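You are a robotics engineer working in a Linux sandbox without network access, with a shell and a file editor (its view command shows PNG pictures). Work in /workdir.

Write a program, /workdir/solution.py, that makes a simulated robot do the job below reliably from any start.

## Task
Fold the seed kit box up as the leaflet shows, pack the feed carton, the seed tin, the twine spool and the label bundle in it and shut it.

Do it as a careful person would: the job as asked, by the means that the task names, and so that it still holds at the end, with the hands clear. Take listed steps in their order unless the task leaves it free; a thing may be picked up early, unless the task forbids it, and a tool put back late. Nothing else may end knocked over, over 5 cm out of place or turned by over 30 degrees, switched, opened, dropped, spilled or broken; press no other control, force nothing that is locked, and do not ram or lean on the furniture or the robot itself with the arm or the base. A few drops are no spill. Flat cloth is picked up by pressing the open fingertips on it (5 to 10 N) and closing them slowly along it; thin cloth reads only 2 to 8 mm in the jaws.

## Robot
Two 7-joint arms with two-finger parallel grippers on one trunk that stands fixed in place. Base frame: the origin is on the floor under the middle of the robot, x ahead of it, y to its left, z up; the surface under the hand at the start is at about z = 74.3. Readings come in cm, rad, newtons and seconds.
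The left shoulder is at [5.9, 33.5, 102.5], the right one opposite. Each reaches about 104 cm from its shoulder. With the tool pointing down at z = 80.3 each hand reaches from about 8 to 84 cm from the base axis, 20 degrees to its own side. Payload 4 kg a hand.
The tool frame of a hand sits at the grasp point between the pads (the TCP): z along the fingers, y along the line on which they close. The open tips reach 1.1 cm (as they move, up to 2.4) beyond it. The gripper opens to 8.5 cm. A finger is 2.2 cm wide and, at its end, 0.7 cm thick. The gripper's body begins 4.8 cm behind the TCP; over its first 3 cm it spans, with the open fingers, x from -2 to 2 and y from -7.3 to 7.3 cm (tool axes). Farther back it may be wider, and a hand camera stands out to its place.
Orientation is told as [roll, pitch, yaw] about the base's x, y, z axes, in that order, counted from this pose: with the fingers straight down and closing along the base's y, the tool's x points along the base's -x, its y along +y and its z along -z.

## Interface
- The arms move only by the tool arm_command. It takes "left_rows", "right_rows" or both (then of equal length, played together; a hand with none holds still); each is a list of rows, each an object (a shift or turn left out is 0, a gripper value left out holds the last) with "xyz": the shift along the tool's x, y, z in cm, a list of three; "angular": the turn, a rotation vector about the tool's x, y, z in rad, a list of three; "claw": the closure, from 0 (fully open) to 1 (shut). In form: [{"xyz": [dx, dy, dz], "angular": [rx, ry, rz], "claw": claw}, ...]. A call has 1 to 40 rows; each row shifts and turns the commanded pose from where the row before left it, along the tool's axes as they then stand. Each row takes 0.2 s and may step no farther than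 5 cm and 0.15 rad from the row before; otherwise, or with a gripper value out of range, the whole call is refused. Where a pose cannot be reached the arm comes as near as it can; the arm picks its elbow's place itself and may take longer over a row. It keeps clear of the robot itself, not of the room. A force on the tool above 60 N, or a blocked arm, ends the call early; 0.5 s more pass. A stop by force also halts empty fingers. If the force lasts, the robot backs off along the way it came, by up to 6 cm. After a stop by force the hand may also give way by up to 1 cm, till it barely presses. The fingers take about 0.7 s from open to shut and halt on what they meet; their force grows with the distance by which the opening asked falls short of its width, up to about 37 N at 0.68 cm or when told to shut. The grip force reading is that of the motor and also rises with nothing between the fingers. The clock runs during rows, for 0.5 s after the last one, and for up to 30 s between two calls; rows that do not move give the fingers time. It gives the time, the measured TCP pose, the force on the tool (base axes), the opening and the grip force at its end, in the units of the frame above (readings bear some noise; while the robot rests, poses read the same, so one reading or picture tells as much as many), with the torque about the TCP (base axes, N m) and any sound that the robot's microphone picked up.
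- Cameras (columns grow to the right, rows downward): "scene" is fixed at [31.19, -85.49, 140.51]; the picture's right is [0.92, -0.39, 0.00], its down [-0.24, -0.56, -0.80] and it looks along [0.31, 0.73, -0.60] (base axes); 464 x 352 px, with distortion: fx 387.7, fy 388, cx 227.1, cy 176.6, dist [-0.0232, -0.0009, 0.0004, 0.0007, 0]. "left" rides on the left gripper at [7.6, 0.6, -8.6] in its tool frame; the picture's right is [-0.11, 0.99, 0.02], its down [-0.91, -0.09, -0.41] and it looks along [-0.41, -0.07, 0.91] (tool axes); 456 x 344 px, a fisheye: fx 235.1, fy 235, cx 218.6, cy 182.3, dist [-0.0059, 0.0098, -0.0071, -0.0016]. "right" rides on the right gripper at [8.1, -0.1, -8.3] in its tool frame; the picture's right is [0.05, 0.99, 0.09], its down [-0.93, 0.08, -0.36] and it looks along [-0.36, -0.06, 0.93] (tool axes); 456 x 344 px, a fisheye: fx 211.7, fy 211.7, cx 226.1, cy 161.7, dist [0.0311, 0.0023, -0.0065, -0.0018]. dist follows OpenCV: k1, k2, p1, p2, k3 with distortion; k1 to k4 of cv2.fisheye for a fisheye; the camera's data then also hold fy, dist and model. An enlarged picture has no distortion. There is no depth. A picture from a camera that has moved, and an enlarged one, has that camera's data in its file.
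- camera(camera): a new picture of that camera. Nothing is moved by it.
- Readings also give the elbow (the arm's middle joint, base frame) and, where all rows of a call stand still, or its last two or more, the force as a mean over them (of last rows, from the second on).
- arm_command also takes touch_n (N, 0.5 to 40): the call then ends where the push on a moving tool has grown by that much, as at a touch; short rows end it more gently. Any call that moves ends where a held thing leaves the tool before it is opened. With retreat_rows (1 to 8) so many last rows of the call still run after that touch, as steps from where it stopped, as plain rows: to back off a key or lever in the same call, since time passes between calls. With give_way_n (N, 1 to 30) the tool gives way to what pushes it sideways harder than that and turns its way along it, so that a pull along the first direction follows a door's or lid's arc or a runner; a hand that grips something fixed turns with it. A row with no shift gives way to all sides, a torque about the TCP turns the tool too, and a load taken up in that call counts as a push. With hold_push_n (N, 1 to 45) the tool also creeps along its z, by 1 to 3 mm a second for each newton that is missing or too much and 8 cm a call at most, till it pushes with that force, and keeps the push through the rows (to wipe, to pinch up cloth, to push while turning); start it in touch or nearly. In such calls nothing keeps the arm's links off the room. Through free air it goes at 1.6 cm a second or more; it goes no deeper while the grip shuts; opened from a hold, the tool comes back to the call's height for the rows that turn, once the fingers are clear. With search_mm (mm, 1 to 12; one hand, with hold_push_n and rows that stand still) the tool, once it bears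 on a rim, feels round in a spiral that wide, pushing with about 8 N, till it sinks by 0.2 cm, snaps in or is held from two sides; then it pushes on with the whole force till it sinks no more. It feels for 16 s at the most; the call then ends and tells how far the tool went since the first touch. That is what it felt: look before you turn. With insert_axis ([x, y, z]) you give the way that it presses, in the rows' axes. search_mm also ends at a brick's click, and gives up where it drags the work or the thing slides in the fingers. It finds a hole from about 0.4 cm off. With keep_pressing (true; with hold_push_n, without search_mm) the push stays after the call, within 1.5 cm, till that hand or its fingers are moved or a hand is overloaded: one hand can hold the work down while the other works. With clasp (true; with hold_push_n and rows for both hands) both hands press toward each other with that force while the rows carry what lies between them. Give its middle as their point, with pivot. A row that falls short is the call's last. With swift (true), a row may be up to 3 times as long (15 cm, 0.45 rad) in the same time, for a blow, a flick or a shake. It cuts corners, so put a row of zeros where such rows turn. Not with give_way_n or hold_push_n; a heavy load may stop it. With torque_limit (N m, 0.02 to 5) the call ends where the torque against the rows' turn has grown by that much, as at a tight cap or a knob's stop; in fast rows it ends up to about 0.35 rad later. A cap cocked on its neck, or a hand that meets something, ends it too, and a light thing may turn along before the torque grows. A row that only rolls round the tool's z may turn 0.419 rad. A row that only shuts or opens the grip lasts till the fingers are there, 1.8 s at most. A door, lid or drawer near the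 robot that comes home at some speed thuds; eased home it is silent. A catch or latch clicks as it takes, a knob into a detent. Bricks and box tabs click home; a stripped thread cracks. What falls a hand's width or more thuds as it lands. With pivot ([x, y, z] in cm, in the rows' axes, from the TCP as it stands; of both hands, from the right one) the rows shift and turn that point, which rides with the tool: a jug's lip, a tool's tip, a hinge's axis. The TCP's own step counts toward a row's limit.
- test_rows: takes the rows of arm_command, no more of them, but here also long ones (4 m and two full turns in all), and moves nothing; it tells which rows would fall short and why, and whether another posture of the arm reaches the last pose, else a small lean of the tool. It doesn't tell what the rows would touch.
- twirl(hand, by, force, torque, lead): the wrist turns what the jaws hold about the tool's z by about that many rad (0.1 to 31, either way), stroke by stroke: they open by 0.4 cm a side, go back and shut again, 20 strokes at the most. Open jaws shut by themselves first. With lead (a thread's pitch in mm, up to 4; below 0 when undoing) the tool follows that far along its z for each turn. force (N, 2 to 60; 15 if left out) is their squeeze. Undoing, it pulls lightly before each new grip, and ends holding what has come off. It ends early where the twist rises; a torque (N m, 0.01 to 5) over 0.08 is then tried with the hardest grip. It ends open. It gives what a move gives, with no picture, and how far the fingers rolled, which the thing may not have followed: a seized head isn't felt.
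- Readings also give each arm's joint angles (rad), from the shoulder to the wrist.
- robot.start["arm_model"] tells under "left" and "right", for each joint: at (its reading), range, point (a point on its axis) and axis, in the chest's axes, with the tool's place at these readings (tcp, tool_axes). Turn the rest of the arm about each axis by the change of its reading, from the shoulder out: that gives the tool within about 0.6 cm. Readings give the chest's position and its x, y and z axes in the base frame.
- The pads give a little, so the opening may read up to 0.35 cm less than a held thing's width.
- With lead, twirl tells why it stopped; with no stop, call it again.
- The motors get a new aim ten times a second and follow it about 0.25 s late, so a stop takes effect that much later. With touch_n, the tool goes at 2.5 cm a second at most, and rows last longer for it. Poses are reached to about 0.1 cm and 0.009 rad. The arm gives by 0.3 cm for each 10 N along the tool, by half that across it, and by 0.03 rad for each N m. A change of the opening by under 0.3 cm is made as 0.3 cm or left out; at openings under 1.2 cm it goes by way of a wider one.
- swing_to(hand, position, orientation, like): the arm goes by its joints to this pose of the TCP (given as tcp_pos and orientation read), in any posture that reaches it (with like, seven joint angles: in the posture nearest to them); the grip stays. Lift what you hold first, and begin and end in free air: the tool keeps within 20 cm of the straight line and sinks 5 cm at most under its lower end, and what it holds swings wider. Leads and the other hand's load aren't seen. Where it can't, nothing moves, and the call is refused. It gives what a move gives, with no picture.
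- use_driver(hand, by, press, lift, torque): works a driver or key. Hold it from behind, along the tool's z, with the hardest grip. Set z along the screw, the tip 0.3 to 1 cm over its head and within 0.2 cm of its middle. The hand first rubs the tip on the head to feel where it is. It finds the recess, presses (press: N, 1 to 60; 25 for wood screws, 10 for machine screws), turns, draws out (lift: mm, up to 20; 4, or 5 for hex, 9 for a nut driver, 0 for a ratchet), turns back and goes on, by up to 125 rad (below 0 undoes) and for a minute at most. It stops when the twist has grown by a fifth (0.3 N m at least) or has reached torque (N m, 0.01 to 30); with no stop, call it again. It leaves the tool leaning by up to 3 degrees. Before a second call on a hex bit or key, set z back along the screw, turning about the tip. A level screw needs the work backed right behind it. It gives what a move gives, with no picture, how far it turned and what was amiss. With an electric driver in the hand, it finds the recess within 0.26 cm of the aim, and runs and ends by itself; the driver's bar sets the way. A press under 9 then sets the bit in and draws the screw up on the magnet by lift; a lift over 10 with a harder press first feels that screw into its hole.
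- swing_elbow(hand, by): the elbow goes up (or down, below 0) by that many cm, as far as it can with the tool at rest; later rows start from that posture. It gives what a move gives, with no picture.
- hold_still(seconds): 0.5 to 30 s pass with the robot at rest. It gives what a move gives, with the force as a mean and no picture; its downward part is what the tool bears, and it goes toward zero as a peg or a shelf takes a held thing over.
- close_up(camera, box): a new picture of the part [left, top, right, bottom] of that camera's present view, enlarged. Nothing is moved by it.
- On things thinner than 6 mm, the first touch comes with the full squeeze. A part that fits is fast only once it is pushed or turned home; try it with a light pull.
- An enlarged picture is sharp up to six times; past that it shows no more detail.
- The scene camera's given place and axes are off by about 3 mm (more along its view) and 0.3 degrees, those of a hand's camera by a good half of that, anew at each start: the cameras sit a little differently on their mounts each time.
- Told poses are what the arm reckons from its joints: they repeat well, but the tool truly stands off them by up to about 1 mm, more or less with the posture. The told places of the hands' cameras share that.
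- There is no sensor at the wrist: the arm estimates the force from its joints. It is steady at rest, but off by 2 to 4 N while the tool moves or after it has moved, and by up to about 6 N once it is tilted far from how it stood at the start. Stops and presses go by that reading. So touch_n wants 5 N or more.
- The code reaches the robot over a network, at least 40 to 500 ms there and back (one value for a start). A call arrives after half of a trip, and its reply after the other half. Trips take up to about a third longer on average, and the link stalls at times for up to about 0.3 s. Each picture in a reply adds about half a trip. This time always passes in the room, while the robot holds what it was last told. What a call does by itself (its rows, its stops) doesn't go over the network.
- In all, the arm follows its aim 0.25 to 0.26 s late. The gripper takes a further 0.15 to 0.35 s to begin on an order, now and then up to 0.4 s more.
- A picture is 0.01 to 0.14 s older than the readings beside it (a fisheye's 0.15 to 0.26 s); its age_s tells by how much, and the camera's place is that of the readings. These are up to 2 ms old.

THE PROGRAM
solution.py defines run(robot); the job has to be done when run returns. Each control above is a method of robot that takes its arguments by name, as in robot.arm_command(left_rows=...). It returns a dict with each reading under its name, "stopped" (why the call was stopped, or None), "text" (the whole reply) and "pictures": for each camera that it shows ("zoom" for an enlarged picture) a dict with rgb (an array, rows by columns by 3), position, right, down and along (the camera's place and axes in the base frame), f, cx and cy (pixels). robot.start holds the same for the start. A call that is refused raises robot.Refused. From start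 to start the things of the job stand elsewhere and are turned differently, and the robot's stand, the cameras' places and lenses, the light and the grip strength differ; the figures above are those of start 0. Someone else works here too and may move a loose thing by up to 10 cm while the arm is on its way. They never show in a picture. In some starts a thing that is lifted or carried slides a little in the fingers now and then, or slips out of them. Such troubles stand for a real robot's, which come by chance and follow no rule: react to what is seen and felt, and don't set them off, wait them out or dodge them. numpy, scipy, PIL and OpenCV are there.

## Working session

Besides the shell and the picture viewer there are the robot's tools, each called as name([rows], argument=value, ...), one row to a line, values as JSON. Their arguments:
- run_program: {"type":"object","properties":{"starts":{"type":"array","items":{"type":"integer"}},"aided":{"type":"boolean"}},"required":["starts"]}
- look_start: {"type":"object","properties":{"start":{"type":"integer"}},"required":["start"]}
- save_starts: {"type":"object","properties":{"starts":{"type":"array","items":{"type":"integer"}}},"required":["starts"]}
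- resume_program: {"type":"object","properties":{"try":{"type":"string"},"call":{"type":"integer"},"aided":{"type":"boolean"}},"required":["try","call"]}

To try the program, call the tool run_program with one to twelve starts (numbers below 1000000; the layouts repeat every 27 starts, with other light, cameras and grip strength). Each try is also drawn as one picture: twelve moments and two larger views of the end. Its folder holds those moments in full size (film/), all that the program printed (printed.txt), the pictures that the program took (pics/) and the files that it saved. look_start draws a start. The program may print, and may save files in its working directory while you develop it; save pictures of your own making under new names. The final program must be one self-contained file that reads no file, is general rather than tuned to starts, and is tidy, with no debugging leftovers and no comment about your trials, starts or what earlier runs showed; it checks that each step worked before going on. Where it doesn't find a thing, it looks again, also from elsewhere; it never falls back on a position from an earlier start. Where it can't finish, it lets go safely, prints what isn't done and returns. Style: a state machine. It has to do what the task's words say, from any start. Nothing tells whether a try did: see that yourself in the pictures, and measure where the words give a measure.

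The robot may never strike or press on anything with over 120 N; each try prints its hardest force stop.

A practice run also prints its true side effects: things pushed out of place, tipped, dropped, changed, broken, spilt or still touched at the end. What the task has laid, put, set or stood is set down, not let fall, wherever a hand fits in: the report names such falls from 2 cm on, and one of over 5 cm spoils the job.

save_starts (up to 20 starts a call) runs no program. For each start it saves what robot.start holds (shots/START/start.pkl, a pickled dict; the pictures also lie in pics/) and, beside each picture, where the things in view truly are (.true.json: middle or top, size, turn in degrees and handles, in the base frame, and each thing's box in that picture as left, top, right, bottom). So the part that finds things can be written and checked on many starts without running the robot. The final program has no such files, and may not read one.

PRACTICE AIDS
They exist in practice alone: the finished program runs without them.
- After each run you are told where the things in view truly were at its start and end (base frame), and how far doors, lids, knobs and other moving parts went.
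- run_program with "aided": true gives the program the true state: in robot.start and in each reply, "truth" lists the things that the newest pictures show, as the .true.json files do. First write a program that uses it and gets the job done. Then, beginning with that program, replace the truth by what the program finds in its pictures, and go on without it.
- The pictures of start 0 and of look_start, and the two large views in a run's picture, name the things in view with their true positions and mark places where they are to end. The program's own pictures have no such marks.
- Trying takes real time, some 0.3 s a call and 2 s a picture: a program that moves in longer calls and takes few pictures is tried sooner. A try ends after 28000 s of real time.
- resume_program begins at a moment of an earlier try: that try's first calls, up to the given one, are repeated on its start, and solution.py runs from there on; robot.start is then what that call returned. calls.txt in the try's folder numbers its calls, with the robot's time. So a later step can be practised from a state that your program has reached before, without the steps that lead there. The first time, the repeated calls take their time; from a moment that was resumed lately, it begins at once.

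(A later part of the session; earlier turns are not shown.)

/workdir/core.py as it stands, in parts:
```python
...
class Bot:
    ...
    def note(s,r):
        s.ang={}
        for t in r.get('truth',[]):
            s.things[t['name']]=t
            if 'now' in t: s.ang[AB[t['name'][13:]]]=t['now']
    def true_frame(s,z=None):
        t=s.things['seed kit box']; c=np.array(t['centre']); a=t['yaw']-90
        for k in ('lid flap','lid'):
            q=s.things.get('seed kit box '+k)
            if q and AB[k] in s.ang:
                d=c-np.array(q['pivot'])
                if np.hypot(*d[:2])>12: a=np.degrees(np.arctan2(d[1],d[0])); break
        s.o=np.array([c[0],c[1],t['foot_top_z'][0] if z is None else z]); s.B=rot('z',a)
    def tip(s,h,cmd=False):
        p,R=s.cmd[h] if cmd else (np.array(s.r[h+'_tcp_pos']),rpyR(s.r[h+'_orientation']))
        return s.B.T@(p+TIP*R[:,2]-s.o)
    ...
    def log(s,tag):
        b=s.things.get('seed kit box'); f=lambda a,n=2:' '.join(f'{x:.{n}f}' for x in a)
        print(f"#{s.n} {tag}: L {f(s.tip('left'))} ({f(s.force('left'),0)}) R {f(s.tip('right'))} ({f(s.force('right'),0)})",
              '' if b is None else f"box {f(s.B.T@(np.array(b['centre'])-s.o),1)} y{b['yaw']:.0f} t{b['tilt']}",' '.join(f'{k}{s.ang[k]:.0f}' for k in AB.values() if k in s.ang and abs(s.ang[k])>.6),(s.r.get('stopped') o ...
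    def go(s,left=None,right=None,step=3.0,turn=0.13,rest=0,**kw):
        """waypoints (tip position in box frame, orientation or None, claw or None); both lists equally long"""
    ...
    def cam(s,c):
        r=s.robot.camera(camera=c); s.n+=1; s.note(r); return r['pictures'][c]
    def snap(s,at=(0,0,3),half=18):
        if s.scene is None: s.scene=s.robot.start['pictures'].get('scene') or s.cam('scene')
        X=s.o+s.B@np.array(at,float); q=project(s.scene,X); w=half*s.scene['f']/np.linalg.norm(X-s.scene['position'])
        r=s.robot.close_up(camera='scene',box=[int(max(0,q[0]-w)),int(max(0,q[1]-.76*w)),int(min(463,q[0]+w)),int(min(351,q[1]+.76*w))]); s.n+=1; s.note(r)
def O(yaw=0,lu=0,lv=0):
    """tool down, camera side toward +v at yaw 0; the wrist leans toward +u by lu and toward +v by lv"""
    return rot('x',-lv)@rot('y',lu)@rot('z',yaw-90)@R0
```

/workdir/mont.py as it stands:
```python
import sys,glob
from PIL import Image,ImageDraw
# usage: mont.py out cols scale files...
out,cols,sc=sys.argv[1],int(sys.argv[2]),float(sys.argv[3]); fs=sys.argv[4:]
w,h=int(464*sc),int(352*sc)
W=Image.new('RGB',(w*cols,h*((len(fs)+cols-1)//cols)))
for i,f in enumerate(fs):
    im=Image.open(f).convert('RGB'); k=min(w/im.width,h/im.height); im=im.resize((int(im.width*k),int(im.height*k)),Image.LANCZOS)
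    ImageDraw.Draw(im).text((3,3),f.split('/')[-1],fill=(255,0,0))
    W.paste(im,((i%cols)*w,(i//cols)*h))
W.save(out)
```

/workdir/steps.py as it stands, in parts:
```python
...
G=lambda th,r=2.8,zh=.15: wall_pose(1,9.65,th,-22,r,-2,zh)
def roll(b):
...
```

```bash
cd /workdir && cat core.py && cat steps.py && cat exp.py
```

```text
import numpy as np, cv2, pickle, time
from PIL import Image
from scipy.spatial.transform import Rotation as Rot
R0=np.diag([-1.,1.,-1.])
D=np.radians
def rpyR(o): return Rot.from_euler('xyz',o).as_matrix()@R0
def rot(ax,deg): return Rot.from_euler(ax,deg,degrees=True).as_matrix()
def project(p,X):
    d=np.asarray(X,float)-np.asarray(p['position'])
    x,y,z=d@np.asarray(p['right']),d@np.asarray(p['down']),d@np.asarray(p['along'])
    m=p.get('model'); fy=p.get('fy',p['f'])
    if m=='fisheye':
        r=np.hypot(x,y)+1e-9; t=np.arctan2(r,z); k=p['dist']
        td=t*(1+k[0]*t**2+k[1]*t**4+k[2]*t**6+k[3]*t**8); a,b=x/r*td,y/r*td
    else:
        z=np.maximum(z,1e-3); a,b=x/z,y/z
        if m=='radial':
            k1,k2,p1,p2,k3=p['dist']; r2=a*a+b*b; g=1+k1*r2+k2*r2**2+k3*r2**3
            a,b=a*g+2*p1*a*b+p2*(r2+2*a*a),b*g+p1*(r2+2*b*b)+2*p2*a*b
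    return np.stack([p['f']*a+p['cx'],fy*b+p['cy']],-1)
TIP=2.4
class Abort(Exception): pass
def run(robot):
    try: main(Bot(robot))
    except Abort: pass
AB={'left side':'Ls','right side':'Rs','left front ear':'Lfe','right front ear':'Rfe','left back ear':'Lbe','right back ear':'Rbe','front wall':'F','wall top':'T','inner wall':'I','back wall':'B','lid':'Lid','lid flap':'Flap','left lid wing':'Lw','right lid wing':'Rw'}
def heading(R):
    q=Rot.from_matrix(R@R0).as_quat(); return np.degrees(2*np.arctan2(q[2],q[3]))
class Bot:
    def __init__(s,robot):
        s.robot=robot; s.r=robot.start; s.cmd={}; s.ang={}; s.things={}; s.scene=None; s.n=0
        s.o=np.zeros(3); s.B=np.eye(3)
        s.sync(); s.note(s.r)
    def sync(s,hands=('left','right')):
        for h in hands: s.cmd[h]=(np.array(s.r[h+'_tcp_pos']),rpyR(s.r[h+'_orientation']))
    def note(s,r):
        s.ang={}
        for t in r.get('truth',[]):
            s.things[t['name']]=t
            if 'now' in t: s.ang[AB[t['name'][13:]]]=t['now']
    def true_frame(s,z=None):
        t=s.things['seed kit box']; c=np.array(t['centre']); a=t['yaw']-90
        for k in ('lid flap','lid'):
            q=s.things.get('seed kit box '+k)
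            if q and AB[k] in s.ang:
                d=c-np.array(q['pivot'])
                if np.hypot(*d[:2])>12: a=np.degrees(np.arctan2(d[1],d[0])); break
        s.o=np.array([c[0],c[1],t['foot_top_z'][0] if z is None else z]); s.B=rot('z',a)
    def tip(s,h,cmd=False):
        p,R=s.cmd[h] if cmd else (np.array(s.r[h+'_tcp_pos']),rpyR(s.r[h+'_orientation']))
        return s.B.T@(p+TIP*R[:,2]-s.o)
    def ori(s,h): return s.B.T@s.cmd[h][1]
    def force(s,h): return s.B.T@np.array(s.r[h+'_contact_force'])
    def log(s,tag):
        b=s.things.get('seed kit box'); f=lambda a,n=2:' '.join(f'{x:.{n}f}' for x in a)
        print(f"#{s.n} {tag}: L {f(s.tip('left'))} ({f(s.force('left'),0)}) R {f(s.tip('right'))} ({f(s.force('right'),0)})",
              '' if b is None else f"box {f(s.B.T@(np.array(b['centre'])-s.o),1)} y{b['yaw']:.0f} t{b['tilt']}",' '.join(f'{k}{s.ang[k]:.0f}' for k in AB.values() if k in s.ang and abs(s.ang[k])>.6),(s.r.get('stopped') or '')[:110])
    def go(s,left=None,right=None,step=3.0,turn=0.13,rest=0,**kw):
        """waypoints (tip position in box frame, orientation or None, claw or None); both lists equally long"""
        W={h:(w if isinstance(w,list) else [w]) for h,w in (('left',left),('right',right)) if w is not None}
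        rows={h:[] for h in W}; cur={h:s.cmd[h] for h in W}
        for k in range(max(map(len,W.values()))):
            seg={}; n=1
            for h,w in W.items():
                q=tuple(w[min(k,len(w)-1)])+(None,None); p0,Ra=cur[h]
                Rb=Ra if q[1] is None else s.B@q[1]; t0=p0+TIP*Ra[:,2]; t1=t0 if q[0] is None else s.o+s.B@np.array(q[0],float)
                rv=Rot.from_matrix(Ra.T@Rb).as_rotvec()
                sg=1 if h=='left' else -1; ya,yb=[(sg*heading(R)+40)%360 for R in (Ra,Rb)]
                if abs(ya-yb)>150 and (Ra@rv)[2]*sg*(yb-ya)<0: rv=rv*(1-2*np.pi/np.linalg.norm(rv))
                seg[h]=(t0,t1,Ra,rv,q[2])
                n=max(n,int(np.ceil(max(np.linalg.norm(t1-t0)/step,np.linalg.norm(rv)/turn))))
            for h,(t0,t1,Ra,rv,claw) in seg.items():
                for i in range(1,n+1):
                    R=Ra@Rot.from_rotvec(rv*i/n).as_matrix(); p=t0+(t1-t0)*i/n-TIP*R[:,2]
                    row={'xyz':(cur[h][1].T@(p-cur[h][0])).tolist(),'angular':(rv/n).tolist()}
                    if claw is not None: row['claw']=float(claw)
                    rows[h].append(row); cur[h]=(p,R)
        for h in W: rows[h]+=[{'xyz':[0,0,0]}]*rest
        N=len(rows[h])
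        for i in range(0,N,40):
            s.r=s.robot.arm_command(**{h+'_rows':rows[h][i:i+40] for h in W},**kw); s.n+=1; s.note(s.r)
            for l in s.r['text'].split('\n'):
                if not l.startswith(('time_s','left_','right_','chest','left joints','right joints','stopped in','stops so far')): print('  TEXT',s.n,l[:260])
            if 'out of reach' in s.r['text'] or 'short by' in s.r['text'] or (s.r['stopped'] and 'touch_n' not in kw): s.log('ABORT'); s.snap(half=30); raise Abort
            if s.r['stopped']: s.sync(); return False
        s.cmd.update(cur)
        if 'hold_push_n' in kw: s.sync(W)
        return True
    def wait(s,t): s.r=s.robot.hold_still(seconds=t); s.n+=1; s.note(s.r)
    def cam(s,c):
        r=s.robot.camera(camera=c); s.n+=1; s.note(r); return r['pictures'][c]
    def snap(s,at=(0,0,3),half=18):
        if s.scene is None: s.scene=s.robot.start['pictures'].get('scene') or s.cam('scene')
        X=s.o+s.B@np.array(at,float); q=project(s.scene,X); w=half*s.scene['f']/np.linalg.norm(X-s.scene['position'])
        r=s.robot.close_up(camera='scene',box=[int(max(0,q[0]-w)),int(max(0,q[1]-.76*w)),int(min(463,q[0]+w)),int(min(351,q[1]+.76*w))]); s.n+=1; s.note(r)
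def O(yaw=0,lu=0,lv=0):
    """tool down, camera side toward +v at yaw 0; the wrist leans toward +u by lu and toward +v by lv"""
    return rot('x',-lv)@rot('y',lu)@rot('z',yaw-90)@R0
def low(R): return abs(R[2,0])*1.05+abs(R[2,1])*.4
def shift(b,x,y,a):
    Ol,Or=O(20),O(-20); z=-.2
    b.go(left=([-15.6,13.6,8],Ol,1),right=([-15.6,-13.6,8],Or,1))
    b.go(left=([-15.6,13.6,.7],),right=([-15.6,-13.6,.7],),step=1.5)
    b.go(left=[([-15.6,13.6,z],),([-14.95,12.65,z],)],right=[([-15.6,-13.6,z],),([-14.8,-12.3,z],)],step=.4);b.log('notch')
    b.o=np.array([x,y,b.o[2]]);b.B=rot('z',a)
    b.go(left=([-14.95,12.65,z],Ol),right=([-14.8,-12.3,z],Or),step=.8,turn=.04);b.log('moved')
    b.go(left=[([-15.4,13.6,0],),([-15.4,13.6,1.5],),([-6,7,1.5],),([-6,7,0],)],step=1.5)
    b.go(right=[([-15.4,-13.6,0],),([-15.4,-13.6,8],)],left=[([-6,7,0],),([-6,7,8],)],step=1.5);b.log('off')
    if np.hypot(*(b.things['seed kit box']['centre']-b.o)[:2])>3: raise Abort
def hold(b,h,u,v,R,d=1.2):
    b.go(**{h:[([u,v,8],R,1),([u,v,.8],)]},step=2)
    b.go(**{h:([u,v,.27+low(R)-d],)},step=.4);b.log('hold')
def ear_pose(e,s,side,a,yaw0,up=0):
    Q=rot('x',-s*(90-side)); Z=rot('z',-e*s*a)
    return (np.array([e*7.83,s*9.65,.2])+Q@Z@np.array([e*3.7,0,2.7+up]),Q@Z@O(yaw0))
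def ear(b,h,e,s,to=140,side=84):
    yaw0=(90 if e*s<0 else 270) if e>0 else (-270 if e*s<0 else -90)
    P=lambda a,up=0,side=side: ear_pose(e,s,side,a,yaw0,up)
    b.go(**{h:[P(0,7)+(.5,),P(0)]})
    b.go(**{h:(None,None,1)},rest=3);w=b.r[h+'_grip_width']
    b.go(**{h:[P(a) for a in np.linspace(0,to,12)]});b.wait(7);b.log(f'ear {w}')
    b.go(**{h:[P(a) for a in np.linspace(to,85,6)]});b.go(**{h:(None,None,.7)},rest=2)
    b.go(**{h:P(85,7)})
def ext(w): return np.sqrt(5.715**2-(w/2-.49)**2)-3.29
def finger(P,R,w,d):
    """pose that puts the inner tip edge of the finger on side d (box frame direction) at P"""
    y=R[:,1]*np.sign(R[:,1]@d)
    return (np.array(P,float)-y*w/2+(2.4-ext(w))*R[:,2],R,1-w/8.5)
def bite_pose(s,E,tau,lam,x0,y0,w,yaw=90):
    a=np.array([0,s*np.sin(D(tau)),np.cos(D(tau))]); n=np.array([0,s*np.cos(D(tau)),-np.sin(D(tau))])
    return (np.array(E,float)-y0*a-x0*n,O(yaw,lam,s*tau),1-w/8.5)
def wall_pose(s,vh,th,lam,r=3.3,u=0,zh=.4,yaw=90):
    return (np.array([u,vh+s*r*np.cos(D(th)),zh+r*np.sin(D(th))]),O(yaw,lam,s*(90-th)))
def far_side4(b,ve,phi=14):
    H=O(-180,-25); vp=14.2; tau=31; lam=30
    E=[0,ve+.3-(ve+14.97)*np.cos(D(phi)),(ve+14.97)*np.sin(D(phi))]
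    P=bite_pose(-1,E,tau,lam,1.1,1.7,8.5)
    b.go(left=[([10,7,12],),([10,-10,12],P[1],0),(P[0]+[0,0,3],),P],right=[([-15,0,8],),([-8,vp,8],H),([-3,vp,3],),([-3,vp,.8],)])
    b.go(right=([-3,vp,.27+low(H)-(vp-1-ve)*np.tan(D(phi))-.1],),step=.3);b.log('tilt')
    b.go(left=(None,None,1-1.5/8.5),rest=3)
    b.go(right=[([-3,vp,5],),([-22,vp,12],)])
    b.go(left=(None,None,1),rest=3);b.log('shut')
    b.go(left=[wall_pose(-1,-9.65,th,lam) for th in np.linspace(60,147,8)],step=1);b.wait(11);b.log('over')
    b.go(left=[wall_pose(-1,-9.65,th,lam) for th in np.linspace(130,80,6)],step=1);b.log('back')
    b.go(left=(None,None,.6),rest=2);b.go(left=wall_pose(-1,-9.65,80,lam,r=11));b.log('rel')
def near_side4(b,goal):
    tau=42; lam=0
    P=bite_pose(1,[0,14.97,0],tau,lam,1.6,2.3,8.5)
    b.go(left=[(P[0]+[4,0,10],P[1],0),(P[0]+[0,0,9],),P])
    hold(b,'right',-3,-1,O(-180,-25),.6)
    b.go(left=(None,None,1-3.2/8.5),rest=3)
    b.go(left=wall_pose(1,9.65,48,lam,2.6,zh=.2),step=.5);b.log('up')
    b.go(left=(None,None,1),rest=3);b.log('shut');print(b.r['left_grip_width'],b.r['left_grasp_force'],b.r['right_grip_width'],b.r['right_grasp_force'])
    b.go(right=[([-3,-1,8],),([-20,0,12],)])
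    b.go(left=[wall_pose(1,9.65,th,lam,2.6) for th in np.linspace(50,134,8)],step=1);b.wait(9);b.log('over')
    b.go(left=[wall_pose(1,9.65,th,lam,2.6) for th in np.linspace(130,80,6)],step=1);b.log('back')
    b.o=np.array([goal[0],goal[1],b.o[2]]);b.B=rot('z',goal[2])
    b.go(left=wall_pose(1,9.65,80,lam,2.6),step=.8,turn=.04)
    b.go(left=(None,None,.6),rest=2);b.go(left=wall_pose(1,9.65,80,lam,r=11));b.log('rel')
def ears(b):
    b.go(left=([14,5,10],None,1))
    hold(b,'right',-6,0,O(180,-35),.5)
    ear(b,'left',1,-1);ear(b,'left',1,1)
    b.go(right=[([-5,0,8],),([-14,3,9],)])
    hold(b,'left',6,0,O(180,35),.5)
    ear(b,'right',-1,-1);ear(b,'right',-1,1)
    b.go(left=[([5,0,8],),([14,3,9],)])
    b.snap((0,0,0),18);b.log('free')
def pitched(P,a,u0=-8.16):
    Q=rot('y',-a); c=np.array([u0,0,0]); return (c+Q@(np.array(P[0])-c),Q@P[1])
def edge_pose(u,z,lam,e,v=0,yaw=270):
    """closed tip, flat side along v; e=-1: its -u edge at (u,z), e=+1: its +u edge"""
    return ([u-e*1.05*np.cos(D(lam)),v,z+e*1.05*np.sin(D(lam))],O(yaw,lam))
def dirv(a): return np.array([np.cos(D(a)),0,np.sin(D(a))])
def chain(F,T,I,r): return np.array([8.16,0,.135])+5.3*dirv(F)+.69*dirv(F+T)+r*dirv(F+T+I)
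G=lambda th,r=2.8,zh=.15: wall_pose(1,9.65,th,-22,r,-2,zh)
def roll(b):
    R=O(270,28); V=-3.0
    b.go(right=[([-8,10,12],G(80)[1],.5),G(80,9),G(80)],left=[([24,0,10],R,1),([24,0,5],),([22,0,4],)])
    b.go(right=(None,None,1),rest=3)
    b.go(right=[G(90),pitched(G(90,zh=.4),14)],turn=.06)
    b.go(left=edge_pose(17.8,2.0,28,-1,V),step=1.5)
    b.go(right=G(90,zh=-.4),turn=.05)
    W=[edge_pose(u,z,28,-1,V) for u,z in ((16.2,4.6),(14.2,6.7),(12.4,8),(10.3,8.9))]
    for F,T,I,r in ((86,6,6,3.4),(91,16,12,4.0),(91,30,12,4.5)):
        S=F+T+I; W.append((chain(F,T,I,r)+[0,V,0]+dirv(S-90)*(.135+1.05*abs(np.sin(D(S-140)))),O(270,40)))
    for F,T,I in ((91,48,12),(86,55,12),(86,70,12),(86,80,16),(88,82,30),(89,84,45),(90,84,62)):
        S=F+T+I; p=chain(F,T,I,3.7)+.135*dirv(S-90)
        P=edge_pose(p[0],p[2],np.interp(S,[150,240],[40,5]),1,V); W.append((P[0],rot('x',np.interp(S,[150,220],[0,15]))@P[1]))
    b.go(left=W,step=.5,turn=.06);b.log('held')
    b.go(right=(None,None,.7),rest=3);b.log('open')
    Q=O(-180,0,35)
    b.go(right=[G(88,10),([0,13,11],Q,1-5/8.5),([6.3,9.7,9.2],),([6.3,4.8,2.2],)],step=1.5);b.log('astride');b.snap((8,0,3),14)
    b.go(right=([7.6,4.8,2.2],None,1),step=.3,rest=3);b.log('shut');print(b.r['right_grip_width'],b.r['right_grasp_force'])
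    b.go(left=[([3,-4,9],),([22,-4,12],)],step=1.5);b.log('off')
    b.go(right=(None,None,.7),rest=3);b.go(right=([7.6,10,10],),step=1.5);b.log('off');b.snap((8,0,3),14)
def main(b):
    b.cam('scene');b.true_frame()
    roll(b)
```

```bash
cd /workdir && ls runs | tail -5 && cat runs/032*/printed.txt | cut -c1-600 && ls runs/032*/pics
```

```text
028_start17
029_start17
030_start17
031_start17
032_start17
#8 held: L 3.96 -2.98 2.92 (-1 -0 7) R -2.00 9.37 2.89 (-2 -1 8) box 0.0 -0.3 0.1 y179 t0 Ls90 Rs90 Lfe92 Rfe90 Lbe82 Rbe83 F90 T98 I42 
#9 open: L 4.00 -3.03 2.84 (-1 0 6) R -1.98 9.35 2.91 (-1 0 -0) box 0.0 -0.3 0.1 y179 t0 Ls90 Rs90 Lfe90 Rfe90 Lbe82 Rbe83 F90 T98 I42 
  TEXT 10 right hand out of reach, approached as far as the arm can: row 10 (row 10: the arm would meet the other arm; short by 0.4 cm and 0.122 rad)
#10 ABORT: L 4.01 -3.04 2.82 (-1 -0 6) R -1.60 10.62 10.31 (-2 -0 -1) box 0.1 -0.3 0.1 y180 t0 Ls90 Rs90 Lfe90 Rfe90 Lbe82 Rbe83 F90 T98 I42 
095_zoom.json
095_zoom.png
096_scene.json
096_scene.png
108_scene.json
108_scene.png
109_zoom.json
109_zoom.png
```

```bash
cd /workdir && ls runs/032*/film && python3 mont.py v/m.png 2 1.5 runs/032*/pics/109_zoom.png $(ls runs/032*/film/* | tail -3)
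```

```text
00_217s.png
01_217s.png
02_218s.png
03_218s.png
04_230s.png
05_230s.png
06_244s.png
07_244s.png
08_249s.png
09_249s.png
10_250s.png
11_250s.png
```

View /workdir/v/m.png

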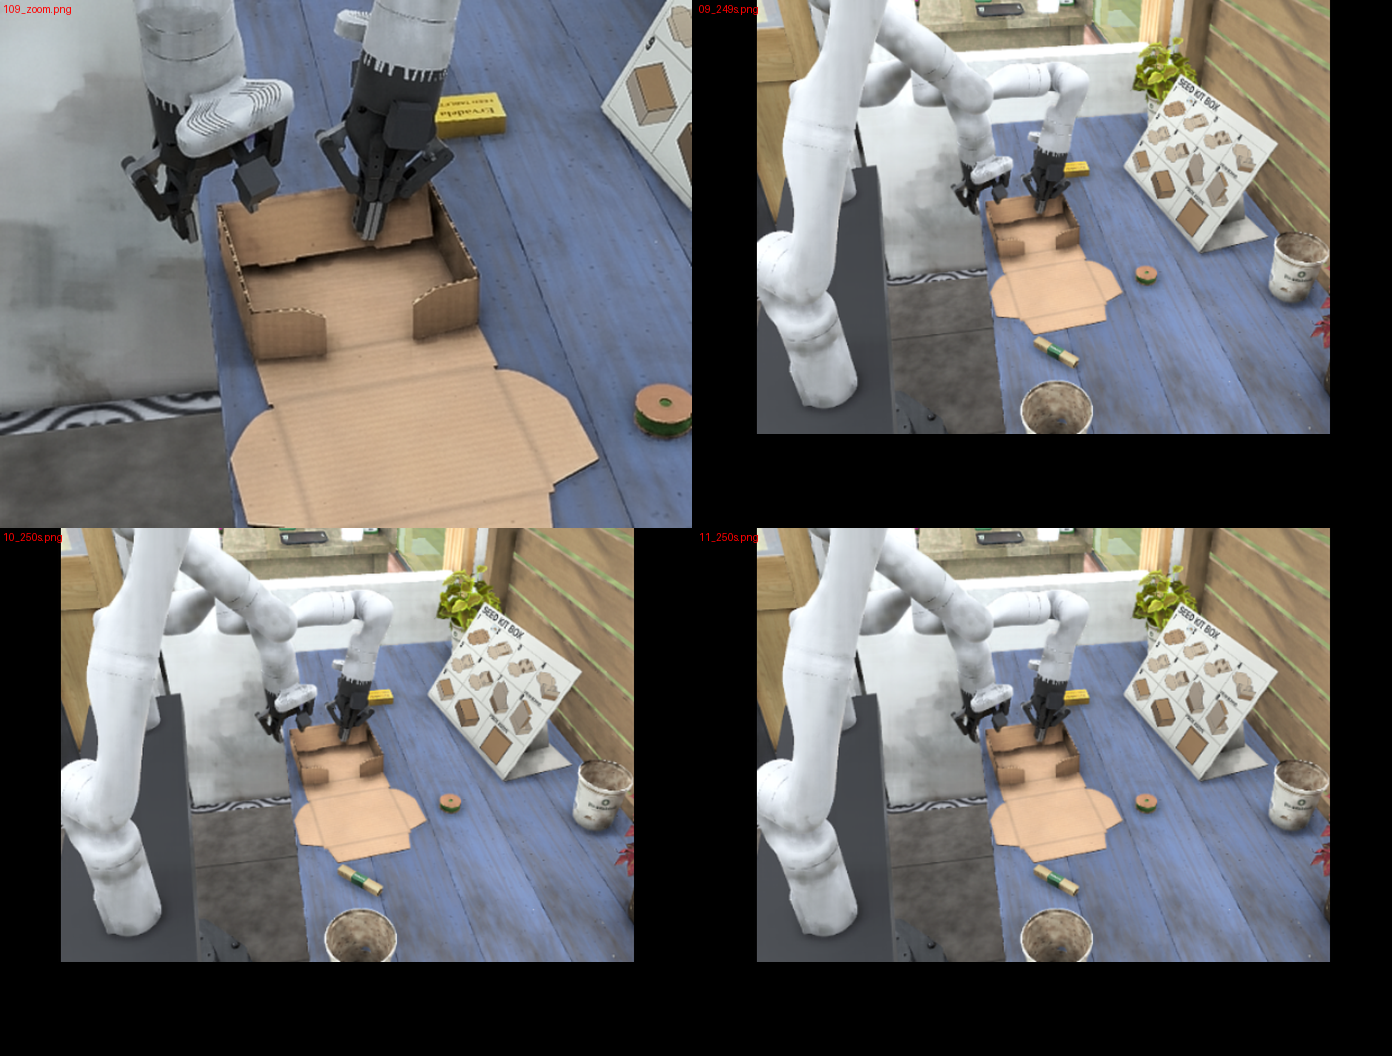

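```bash
cd /workdir && python3 - <<'E'
import re
s=open('core.py').read()
s=s.replace("def go(s,left=None,right=None,step=3.0,turn=0.13,rest=0,**kw):","def go(s,left=None,right=None,step=3.0,turn=0.13,rest=0,test=False,**kw):")
s=s.replace("        N=len(rows[h])\n","""        N=len(rows[h])
        if test:
            t=s.robot.test_rows(**{h+'_rows':rows[h] for h in W})['text']; s.n+=1
            return N,t
""")
open('core.py','w').write(s)
s=open('steps.py').read()
i=s.index("    Q=O(-180,0,35)")
s=s[:i]+'''def latch(b):
    Q=O(-180,0,35)
    b.go(right=[G(88,10),([-8,20,13],O(90,-10,30)),([-6,22,13],Q,1-5/8.5),([6.3,12.5,13.2],),([6.3,4.8,2.2],)],step=1.5);b.log('astride');b.snap((8,0,3),14)
    b.go(right=([7.6,4.8,2.2],None,1),step=.3,rest=3);b.log('shut');print(b.r['right_grip_width'],b.r['right_grasp_force'])
    b.go(left=[([3,-4,9],),([22,-4,12],)],step=1.5);b.log('off')
    b.go(right=(None,None,.7),rest=3);b.go(right=([7.6,10,10],),step=1.5);b.log('off');b.snap((8,0,3),14)
'''
open('steps.py','w').write(s)
E
cat > exp.py <<'E'
def main(b):
    b.cam('scene');b.true_frame()
    roll(b)
    print(b.r['left_elbow'],b.r['right_elbow'])
    Q=O(-180,0,35)
    print(b.go(right=[G(88,10),([-8,20,13],O(90,-10,30)),([-6,22,13],Q),([6.3,12.5,13.2],),([6.3,4.8,2.2],),([7.6,4.8,2.2],)],step=2.5,turn=.3,test=True))
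    latch(b)
E
cat core.py steps.py exp.py > solution.py
```

```text
(no output)
```

resume_program(try="028_start17", call=67, aided=true)

```text
start 17: the program ran to its end; ended at 256 s after 13 calls; force stops 0; side effects: kit box inner is still touched; picture: runs/033_start17/film.png
truly, at the start (base frame, cm): seed kit box middle [60.4, 3.7, 74.1], turned 163.0 degrees; feed carton middle [70.6, 27.3, 75.0], turned 174.0 degrees; seed kit box inside top [60.4, 3.5, 74.3], turned 163.0 degrees; seed tin middle [48.3, 33.0, 75.0], turned 90.0 degrees; twine spool middle [72.2, -20.5, 74.9], turned 4.0 degrees; label bundle middle [47.0, -36.2, 74.8], turned 128.0 degrees; seed kit box lid flap middle [51.3, -25.9, 74.1], turned to 0.0 degrees (shut 90.0, open 0.0); seed kit box lid middle [54.2, -16.5, 74.1], turned to 0.0 degrees (shut 90.0, open 0.0); seed kit box right lid wing middle [43.4, -13.5, 74.1], turned to 0.0 degrees (shut 90.0, open 0.0); seed kit box right front ear middle [51.8, 17.6, 74.1], turned to -0.0 degrees (shut 90.0, open 0.0); seed kit box left lid wing middle [64.9, -20.1, 74.1], turned to 0.0 degrees (shut 90.0, open 0.0); seed kit box back wall middle [57.2, -6.7, 74.1], turned to -0.0 degrees (shut 90.0, open 0.0); seed kit box right side middle [48.6, 7.3, 74.1], turned to 0.0 degrees (shut 90.0, open 0.0); seed kit box inner wall middle [65.3, 19.7, 74.1], turned to -0.0 degrees (shut 90.0, open 0.0); seed kit box wall top middle [64.5, 16.9, 74.1], turned to -0.0 degrees (shut 90.0, open 0.0); seed kit box front wall middle [63.6, 14.0, 74.1], turned to -0.0 degrees (shut 90.0, open 0.0)
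truly, at the end (base frame, cm): seed kit box middle [52.0, 3.1, 74.1], turned 180.0 degrees; feed carton middle [70.6, 27.3, 75.0], turned 174.0 degrees; seed kit box inside top [52.0, 3.0, 74.3], turned 180.0 degrees; seed tin middle [48.3, 33.0, 75.0], turned 90.0 degrees; twine spool middle [72.2, -20.5, 74.9], turned 4.0 degrees; label bundle middle [47.0, -36.2, 74.8], turned 128.0 degrees; seed kit box inner wall middle [52.0, 8.8, 77.4], turned to 39.5 degrees (shut 90.0, open 0.0); seed kit box wall top middle [52.0, 10.9, 79.4], turned to 97.3 degrees (shut 90.0, open 0.0); seed kit box left front ear middle [58.7, 11.0, 76.7], turned to 89.8 degrees (shut 90.0, open 0.0); seed kit box front wall middle [52.0, 11.3, 76.8], turned to 90.3 degrees (shut 90.0, open 0.0); seed kit box left side middle [61.6, 3.1, 76.8], turned to 90.4 degrees (shut 90.0, open 0.0); seed kit box right front ear middle [45.3, 11.0, 76.8], turned to 89.8 degrees (shut 90.0, open 0.0); seed kit box left back ear middle [58.7, -5.1, 76.7], turned to 82.4 degrees (shut 90.0, open 0.0); seed kit box right side middle [42.4, 3.2, 76.8], turned to 90.0 degrees (shut 90.0, open 0.0); seed kit box right back ear middle [45.2, -5.0, 76.8], turned to 82.6 degrees (shut 90.0, open 0.0); seed kit box back wall middle [52.0, -7.7, 74.1], turned to 0.0 degrees (shut 90.0, open 0.0)
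truly, parts that move: seed kit box lid flap turns from 90 (shut) to 0 (open) degrees: 0 at the start, 0 to 0 on the way, 0 at the end; seed kit box lid turns from 90 (shut) to 0 (open) degrees: 0 at the start, 0 to 0 on the way, 0 at the end; seed kit box right lid wing turns from 90 (shut) to 0 (open) degrees: 0 at the start, 0 to 0.1 on the way, 0.1 at the end; seed kit box right front ear turns from 90 (shut) to 0 (open) degrees: -0 at the start, -0 to 91.9 on the way, 89.8 at the end; seed kit box left lid wing turns from 90 (shut) to 0 (open) degrees: 0 at the start, 0 to 0 on the way, 0 at the end; seed kit box back wall turns from 90 (shut) to 0 (open) degrees: -0 at the start, -0.1 to 10.5 on the way, 0 at the end; seed kit box right side turns from 90 (shut) to 0 (open) degrees: 0 at the start, 0 to 90.8 on the way, 90 at the end; seed kit box inner wall turns from 90 (shut) to 0 (open) degrees: -0 at the start, -0 to 41.6 on the way, 39.5 at the end
#8 held: L 3.94 -3.01 2.91 (-1 -0 6) R -2.00 9.35 2.90 (-2 -0 6) box 0.0 -0.3 0.1 y179 t0 Ls90 Rs90 Lfe92 Rfe90 Lbe82 Rbe83 F90 T98 I42 
#9 open: L 3.95 -3.02 2.85 (-0 -1 6) R -1.98 9.35 2.90 (-1 -0 -1) box 0.0 -0.3 0.1 y180 t0 Ls90 Rs90 Lfe90 Rfe90 Lbe82 Rbe83 F90 T98 I41 
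[33.21, 3.59, 115.31] [30.6, -22.51, 135.0]
(29, 'right hand would fall short: row 22, 23, 24, 25, 26, 27, 28, 29 (row 22: the arm would meet the other arm; short by 2.2 cm and 0.0 rad; no clear posture reaches the last pose from here; it does with the tool turned by [0.209, 0.0, 0.157] rad about the base axes)')
  TEXT 11 right hand out of reach, approached as far as the arm can: row 38 (row 38: the arm would meet the other arm; short by 0.7 cm and 0.0 rad)
#11 ABORT: L 4.00 -3.03 2.80 (-0 -1 5) R 4.60 13.75 13.15 (-2 1 0) box 0.3 -0.3 0.1 y180 t0 Ls90 Rs90 Lfe90 Rfe90 Lbe82 Rbe83 F90 T97 I40
```

```bash
cd /workdir && python3 - <<'E'
s=open('core.py').read()
s=s.replace("    def wait(s,t):","""    def elbow(s,h,by=40):
        s.r=s.robot.swing_elbow(hand=h,by=by); s.n+=1; s.note(s.r); print('  elbow',h,s.r[h+'_elbow'],s.r['stopped'])
    def wait(s,t):""")
open('core.py','w').write(s)
E
cat > exp.py <<'E'
def main(b):
    b.cam('scene');b.true_frame()
    print(b.r['left_elbow'],b.r['right_elbow'])
    b.elbow('left');b.elbow('right')
    roll(b)
    print(b.r['left_elbow'],b.r['right_elbow'])
    latch(b)
E
cat core.py steps.py exp.py > solution.py
```

```text
(no output)
```

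resume_program(try="028_start17", call=67, aided=true)

```text
start 17: the program ran to its end; ended at 274 s after 20 calls; force stops 0; side effects: none; picture: runs/034_start17/film.png
truly, at the start (base frame, cm): seed kit box middle [60.4, 3.7, 74.1], turned 163.0 degrees; feed carton middle [70.6, 27.3, 75.0], turned 174.0 degrees; seed kit box inside top [60.4, 3.5, 74.3], turned 163.0 degrees; seed tin middle [48.3, 33.0, 75.0], turned 90.0 degrees; twine spool middle [72.2, -20.5, 74.9], turned 4.0 degrees; label bundle middle [47.0, -36.2, 74.8], turned 128.0 degrees; seed kit box lid flap middle [51.3, -25.9, 74.1], turned to 0.0 degrees (shut 90.0, open 0.0); seed kit box lid middle [54.2, -16.5, 74.1], turned to 0.0 degrees (shut 90.0, open 0.0); seed kit box right lid wing middle [43.4, -13.5, 74.1], turned to 0.0 degrees (shut 90.0, open 0.0); seed kit box right front ear middle [51.8, 17.6, 74.1], turned to -0.0 degrees (shut 90.0, open 0.0); seed kit box left lid wing middle [64.9, -20.1, 74.1], turned to 0.0 degrees (shut 90.0, open 0.0); seed kit box back wall middle [57.2, -6.7, 74.1], turned to -0.0 degrees (shut 90.0, open 0.0); seed kit box right side middle [48.6, 7.3, 74.1], turned to 0.0 degrees (shut 90.0, open 0.0); seed kit box inner wall middle [65.3, 19.7, 74.1], turned to -0.0 degrees (shut 90.0, open 0.0); seed kit box wall top middle [64.5, 16.9, 74.1], turned to -0.0 degrees (shut 90.0, open 0.0); seed kit box front wall middle [63.6, 14.0, 74.1], turned to -0.0 degrees (shut 90.0, open 0.0)
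truly, at the end (base frame, cm): seed kit box middle [52.3, 2.6, 74.1], turned -180.0 degrees; feed carton middle [70.6, 27.3, 75.0], turned 174.0 degrees; seed kit box inside top [52.3, 2.4, 74.3], turned -180.0 degrees; seed tin middle [48.3, 33.0, 75.0], turned 90.0 degrees; twine spool middle [72.2, -20.5, 74.9], turned 4.0 degrees; label bundle middle [47.0, -36.2, 74.8], turned 128.0 degrees; seed kit box right front ear middle [45.5, 10.4, 76.8], turned to 89.6 degrees (shut 90.0, open 0.0); seed kit box right side middle [42.5, 2.6, 76.8], turned to 88.6 degrees (shut 90.0, open 0.0); seed kit box wall top middle [52.2, 10.5, 79.5], turned to 76.8 degrees (shut 90.0, open 0.0); seed kit box inner wall middle [52.2, 10.1, 77.0], turned to 102.2 degrees (shut 90.0, open 0.0); seed kit box front wall middle [52.2, 10.8, 76.8], turned to 89.6 degrees (shut 90.0, open 0.0); seed kit box left front ear middle [59.0, 10.5, 76.8], turned to 89.6 degrees (shut 90.0, open 0.0); seed kit box right back ear middle [45.5, -5.6, 76.8], turned to 82.5 degrees (shut 90.0, open 0.0); seed kit box left side middle [62.0, 2.6, 76.8], turned to 88.6 degrees (shut 90.0, open 0.0); seed kit box back wall middle [52.3, -8.2, 74.1], turned to -0.1 degrees (shut 90.0, open 0.0); seed kit box left back ear middle [59.1, -5.6, 76.8], turned to 82.3 degrees (shut 90.0, open 0.0)
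truly, parts that move: seed kit box lid flap turns from 90 (shut) to 0 (open) degrees: 0 at the start, 0 to 0 on the way, 0 at the end; seed kit box lid turns from 90 (shut) to 0 (open) degrees: 0 at the start, 0 to 0 on the way, 0 at the end; seed kit box right lid wing turns from 90 (shut) to 0 (open) degrees: 0 at the start, 0 to 0.1 on the way, 0.1 at the end; seed kit box right front ear turns from 90 (shut) to 0 (open) degrees: -0 at the start, -0 to 91.2 on the way, 89.6 at the end; seed kit box left lid wing turns from 90 (shut) to 0 (open) degrees: 0 at the start, 0 to 0 on the way, 0 at the end; seed kit box back wall turns from 90 (shut) to 0 (open) degrees: -0 at the start, -0.2 to 10.2 on the way, -0.1 at the end; seed kit box right side turns from 90 (shut) to 0 (open) degrees: 0 at the start, 0 to 90.9 on the way, 88.6 at the end; seed kit box inner wall turns from 90 (shut) to 0 (open) degrees: -0 at the start, -0 to 108.3 on the way, 102.2 at the end
[33.81, 15.09, 128.5] [24.51, -21.3, 138.39]
  elbow left [31.3, 31.19, 136.0] None
  elbow right [24.51, -21.3, 138.39] None
#10 held: L 3.86 -2.96 2.98 (-0 -1 5) R -1.98 9.37 2.90 (-2 -0 9) box -0.1 -0.3 0.1 y179 t0 Ls90 Rs90 Lfe92 Rfe90 Lbe82 Rbe83 F90 T98 I41 
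#11 open: L 3.89 -2.93 2.87 (0 -1 4) R -1.96 9.37 2.91 (-0 1 -1) box 0.0 -0.3 0.1 y180 t0 Ls90 Rs90 Lfe90 Rfe90 Lbe82 Rbe83 F90 T98 I41 
[35.3, 11.19, 123.41] [30.7, -22.79, 134.89]
#13 astride: L 3.96 -2.96 2.83 (1 -1 3) R 6.27 4.74 2.23 (-1 1 -0) box 0.3 -0.3 0.1 y180 t0 Ls90 Rs90 Lfe90 Rfe90 Lbe82 Rbe83 F90 T97 I39 
#16 shut: L 4.22 -3.05 2.67 (1 -1 0) R 7.64 4.73 2.48 (-1 1 3) box 0.1 -0.5 0.2 y179 t1 Ls89 Rs89 Lfe90 Rfe90 Lbe82 Rbe82 F89 T81 I86 
1.79 37.7
#17 off: L 22.08 -4.00 12.01 (1 -0 0) R 7.63 4.71 2.33 (-2 -1 -0) box -0.2 -0.6 0.1 y-180 t0 Ls88 Rs88 Lfe90 Rfe90 Lbe82 Rbe82 F90 T72 I108 
#19 off: L 22.03 -4.00 11.96 (1 -1 0) R 7.60 9.96 10.04 (-0 1 -1) box -0.2 -0.6 0.1 y-180 t0 Ls89 Rs89 Lfe90 Rfe90 Lbe82 Rbe82 F90 T77 I102
```

```bash
cd /workdir && tail -12 runs/034*/calls.txt | cut -c1-250; grep -il click runs/034*/* 2>/dev/null; python3 mont.py v/m.png 2 1.3 $(ls runs/034*/pics/*zoom.png | tail -2)
```

```text
76 242.9 s arm_command
77 247.4 s arm_command
78 250.2 s arm_command
79 259.1 s arm_command
80 261.5 s arm_command
81 261.8 s camera
82 262.2 s close_up
83 264.6 s arm_command
84 269.0 s arm_command
85 271.0 s arm_command
86 273.1 s arm_command
87 273.4 s close_up
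```

View /workdir/v/m.png

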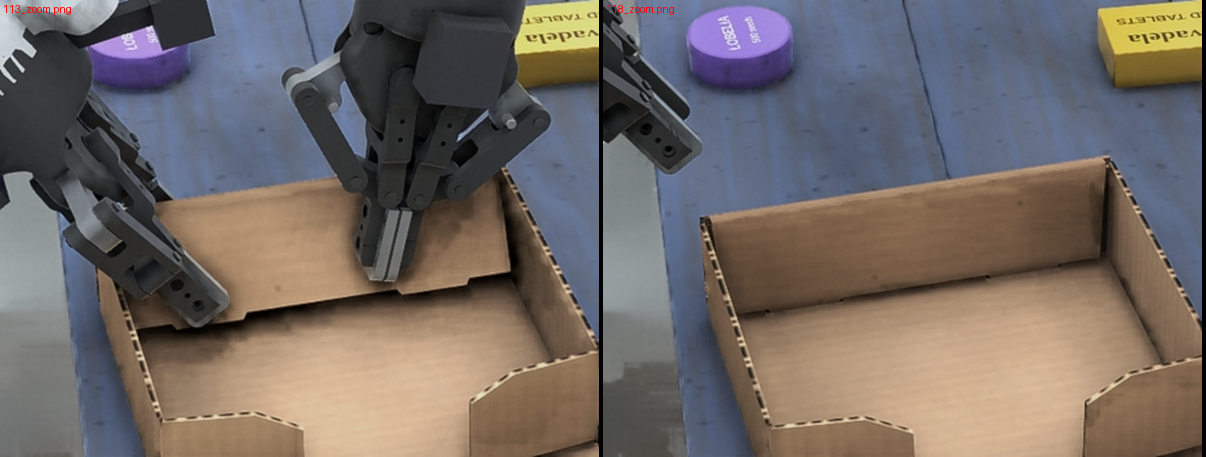

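```bash
cd /workdir && cat > exp.py <<'E'
def main(b):
    b.cam('scene');b.true_frame()
    p=b.tip('right')
    b.go(right=(p+[1.3,0,0],None,1),step=.3,rest=3);b.log('shut');print(b.r['text'],list(b.r))
    for i in range(4):
        b.wait(.6);b.log('w');print(b.r['right_grip_width'],[(k,b.r[k]) for k in b.r if not k.startswith(('left','right','chest','text','truth'))])
E
cat core.py steps.py exp.py > solution.py
```

```text
(no output)
```

resume_program(try="034_start17", call=82, aided=true)

```text
start 17: the program ran to its end; ended at 271 s after 6 calls; force stops 0; side effects: kit box front is still touched; kit box inner is still touched; picture: runs/035_start17/film.png
truly, at the start (base frame, cm): seed kit box middle [60.4, 3.7, 74.1], turned 163.0 degrees; feed carton middle [70.6, 27.3, 75.0], turned 174.0 degrees; seed kit box inside top [60.4, 3.5, 74.3], turned 163.0 degrees; seed tin middle [48.3, 33.0, 75.0], turned 90.0 degrees; twine spool middle [72.2, -20.5, 74.9], turned 4.0 degrees; label bundle middle [47.0, -36.2, 74.8], turned 128.0 degrees; seed kit box lid flap middle [51.3, -25.9, 74.1], turned to 0.0 degrees (shut 90.0, open 0.0); seed kit box lid middle [54.2, -16.5, 74.1], turned to 0.0 degrees (shut 90.0, open 0.0); seed kit box right lid wing middle [43.4, -13.5, 74.1], turned to 0.0 degrees (shut 90.0, open 0.0); seed kit box right front ear middle [51.8, 17.6, 74.1], turned to -0.0 degrees (shut 90.0, open 0.0); seed kit box left lid wing middle [64.9, -20.1, 74.1], turned to 0.0 degrees (shut 90.0, open 0.0); seed kit box back wall middle [57.2, -6.7, 74.1], turned to -0.0 degrees (shut 90.0, open 0.0); seed kit box right side middle [48.6, 7.3, 74.1], turned to 0.0 degrees (shut 90.0, open 0.0); seed kit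 box inner wall middle [65.3, 19.7, 74.1], turned to -0.0 degrees (shut 90.0, open 0.0); seed kit box wall top middle [64.5, 16.9, 74.1], turned to -0.0 degrees (shut 90.0, open 0.0); seed kit box front wall middle [63.6, 14.0, 74.1], turned to -0.0 degrees (shut 90.0, open 0.0)
truly, at the end (base frame, cm): seed kit box middle [52.2, 2.6, 74.1], turned -180.0 degrees; feed carton middle [70.6, 27.3, 75.0], turned 174.0 degrees; seed kit box inside top [52.2, 2.4, 74.3], turned -180.0 degrees; seed tin middle [48.3, 33.0, 75.0], turned 90.0 degrees; twine spool middle [72.2, -20.5, 74.9], turned 4.0 degrees; label bundle middle [47.0, -36.2, 74.8], turned 128.0 degrees; seed kit box right front ear middle [45.5, 10.4, 76.8], turned to 89.6 degrees (shut 90.0, open 0.0); seed kit box wall top middle [52.2, 10.4, 79.5], turned to 71.8 degrees (shut 90.0, open 0.0); seed kit box inner wall middle [52.2, 10.1, 77.0], turned to 108.4 degrees (shut 90.0, open 0.0); seed kit box front wall middle [52.2, 10.7, 76.8], turned to 89.9 degrees (shut 90.0, open 0.0); seed kit box left front ear middle [59.0, 10.4, 76.9], turned to 89.6 degrees (shut 90.0, open 0.0); seed kit box left side middle [62.0, 2.6, 76.8], turned to 88.4 degrees (shut 90.0, open 0.0); seed kit box right side middle [42.5, 2.6, 76.8], turned to 88.4 degrees (shut 90.0, open 0.0); seed kit box left back ear middle [59.1, -5.6, 76.8], turned to 82.3 degrees (shut 90.0, open 0.0); seed kit box right back ear middle [45.4, -5.6, 76.8], turned to 82.5 degrees (shut 90.0, open 0.0); seed kit box back wall middle [52.2, -8.3, 74.1], turned to 0.0 degrees (shut 90.0, open 0.0)
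truly, parts that move: seed kit box lid flap turns from 90 (shut) to 0 (open) degrees: 0 at the start, 0 to 0 on the way, 0 at the end; seed kit box lid turns from 90 (shut) to 0 (open) degrees: 0 at the start, 0 to 0 on the way, 0 at the end; seed kit box right lid wing turns from 90 (shut) to 0 (open) degrees: 0 at the start, 0 to 0.1 on the way, 0.1 at the end; seed kit box right front ear turns from 90 (shut) to 0 (open) degrees: -0 at the start, -0 to 91.2 on the way, 89.6 at the end; seed kit box left lid wing turns from 90 (shut) to 0 (open) degrees: 0 at the start, 0 to 0 on the way, 0 at the end; seed kit box back wall turns from 90 (shut) to 0 (open) degrees: -0 at the start, -0.2 to 10.2 on the way, 0 at the end; seed kit box right side turns from 90 (shut) to 0 (open) degrees: 0 at the start, 0 to 90.9 on the way, 88.4 at the end; seed kit box inner wall turns from 90 (shut) to 0 (open) degrees: -0 at the start, -0 to 108.8 on the way, 108.4 at the end
#2 shut: L 3.90 -2.71 2.65 (2 -1 -0) R 7.41 5.05 2.49 (0 0 4) box -0.1 -0.1 0.2 y179 t1 Ls89 Rs88 Lfe90 Rfe90 Lbe82 Rbe82 F89 T80 I87 
time_s: 265.0
left_tcp_pos: [55.32, 7.29, 78.95]
left_orientation: [-0.262, -0.117, -1.543]
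left_contact_force: [0.7, 1.8, -0.2]
left_mean force: [0.72, 1.8, -0.27]
left_torque: [-0.26, -0.02, 0.06]
left_grip_width: 0.0
left_grasp_force: 30.8
left_joint angles: [0.654, 1.045, 0.637, 1.183, -0.737, 1.363, -1.531]
left_elbow: [35.39, 11.31, 123.29]
right_tcp_pos: [45.57, 10.54, 78.45]
right_orientation: [0.019, 0.615, -3.133]
right_contact_force: [-0.5, 0.1, 4.1]
right_mean force: [-1.53, -1.18, 3.6]
right_torque: [-0.74, -0.35, 0.18]
right_grip_width: 1.77
right_grasp_force: 37.8
right_joint angles: [1.475, 0.927, 0.592, 1.721, 0.298, 0.342, -1.421]
right_elbow: [9.87, 0.62, 127.5]
right joints allow a turn about the tool's z of: [2.618, -5.236]
chest position: [0.0, -0.01, 102.49]
chest axes: [[1.0, 0.0, 0.0001], [0.0, 1.0, 0.0], [-0.0001, 0.0, 1.0]] ['stopped', 'text', 'time_s', 'left_tcp_pos', 'left_orientation', 'left_contact_force', 'left_mean force', 'left_torque', 'left_grip_width', 'left_grasp_force', 'left_joint angles', 'left_elbow', 'right_tcp_pos', 'right_orientation', 'right_contact_force', 'right_mean force', 'right_torque', 'right_grip_width', 'right_grasp_force', 'right_joint angles', 'right_elbow', "right joints allow a turn about the tool's z of", 'chest position', 'chest axes', 'truth', 'pictures']
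#3 w: L 3.90 -2.71 2.64 (2 -1 -0) R 7.39 5.07 2.36 (-1 1 2) box -0.5 -0.2 0.1 y180 t0 Ls88 Rs88 Lfe90 Rfe90 Lbe82 Rbe82 F90 T71 I109 
0.91 [('stopped', None), ('time_s', 266.4), ('pictures', {})]
#4 w: L 3.90 -2.72 2.64 (2 -1 -0) R 7.29 5.00 2.35 (-1 -1 2) box -0.5 -0.2 0.1 y180 t0 Ls88 Rs88 Lfe90 Rfe90 Lbe82 Rbe82 F90 T72 I108 
0.91 [('stopped', None), ('time_s', 267.7), ('pictures', {})]
#5 w: L 3.90 -2.71 2.64 (2 -0 -0) R 7.29 5.02 2.35 (-2 -0 0) box -0.5 -0.2 0.1 y180 t0 Ls88 Rs88 Lfe90 Rfe90 Lbe82 Rbe82 F90 T72 I108 
0.91 [('stopped', None), ('time_s', 269.1), ('pictures', {})]
#6 w: L 3.90 -2.71 2.64 (2 -1 -0) R 7.29 5.02 2.36 (-3 -1 3) box -0.5 -0.2 0.1 y-180 t0 Ls88 Rs88 Lfe90 Rfe90 Lbe82 Rbe82 F90 T72 I108 
0.91 [('stopped', None), ('time_s', 270.5), ('pictures', {})]
```

```bash
cd /workdir && cat > exp.py <<'E'
def main(b):
    b.cam('scene');b.true_frame()
    p=b.tip('right')
    b.go(right=(p+[1.3,0,0],None,1),step=.3,rest=14);b.log('shut');print(b.r['right_grip_width'])
    b.go(left=[([3,-4,9],),([7.6,-3,9],O(270,10,-15))],step=1.5);b.log('off')
    b.go(right=(None,None,.7),rest=3);b.go(right=[([7.6,10,10],),([0,20,14],)],step=1.5);b.log('off')
    b.true_frame()
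    for k in ('seed kit box','seed kit box inner wall','seed kit box wall top'): print(b.things[k])
    b.go(left=([7.3,0,6.5],O(180,0,0)),step=1.5)
    for z in (5.6,5.3,5.0,4.6,4.2):
        b.go(left=([7.3,0,z],),step=.3,rest=3);b.log('press')
    b.go(left=([7.3,0,9],),step=1);b.log('off')
    b.go(left=([3,5,6],O(90,-35,0),0),step=2);b.log('look');b.cam('left');b.robot.close_up(camera='left',box=[150,60,330,200])
E
cat core.py steps.py exp.py > solution.py
```

```text
(no output)
```

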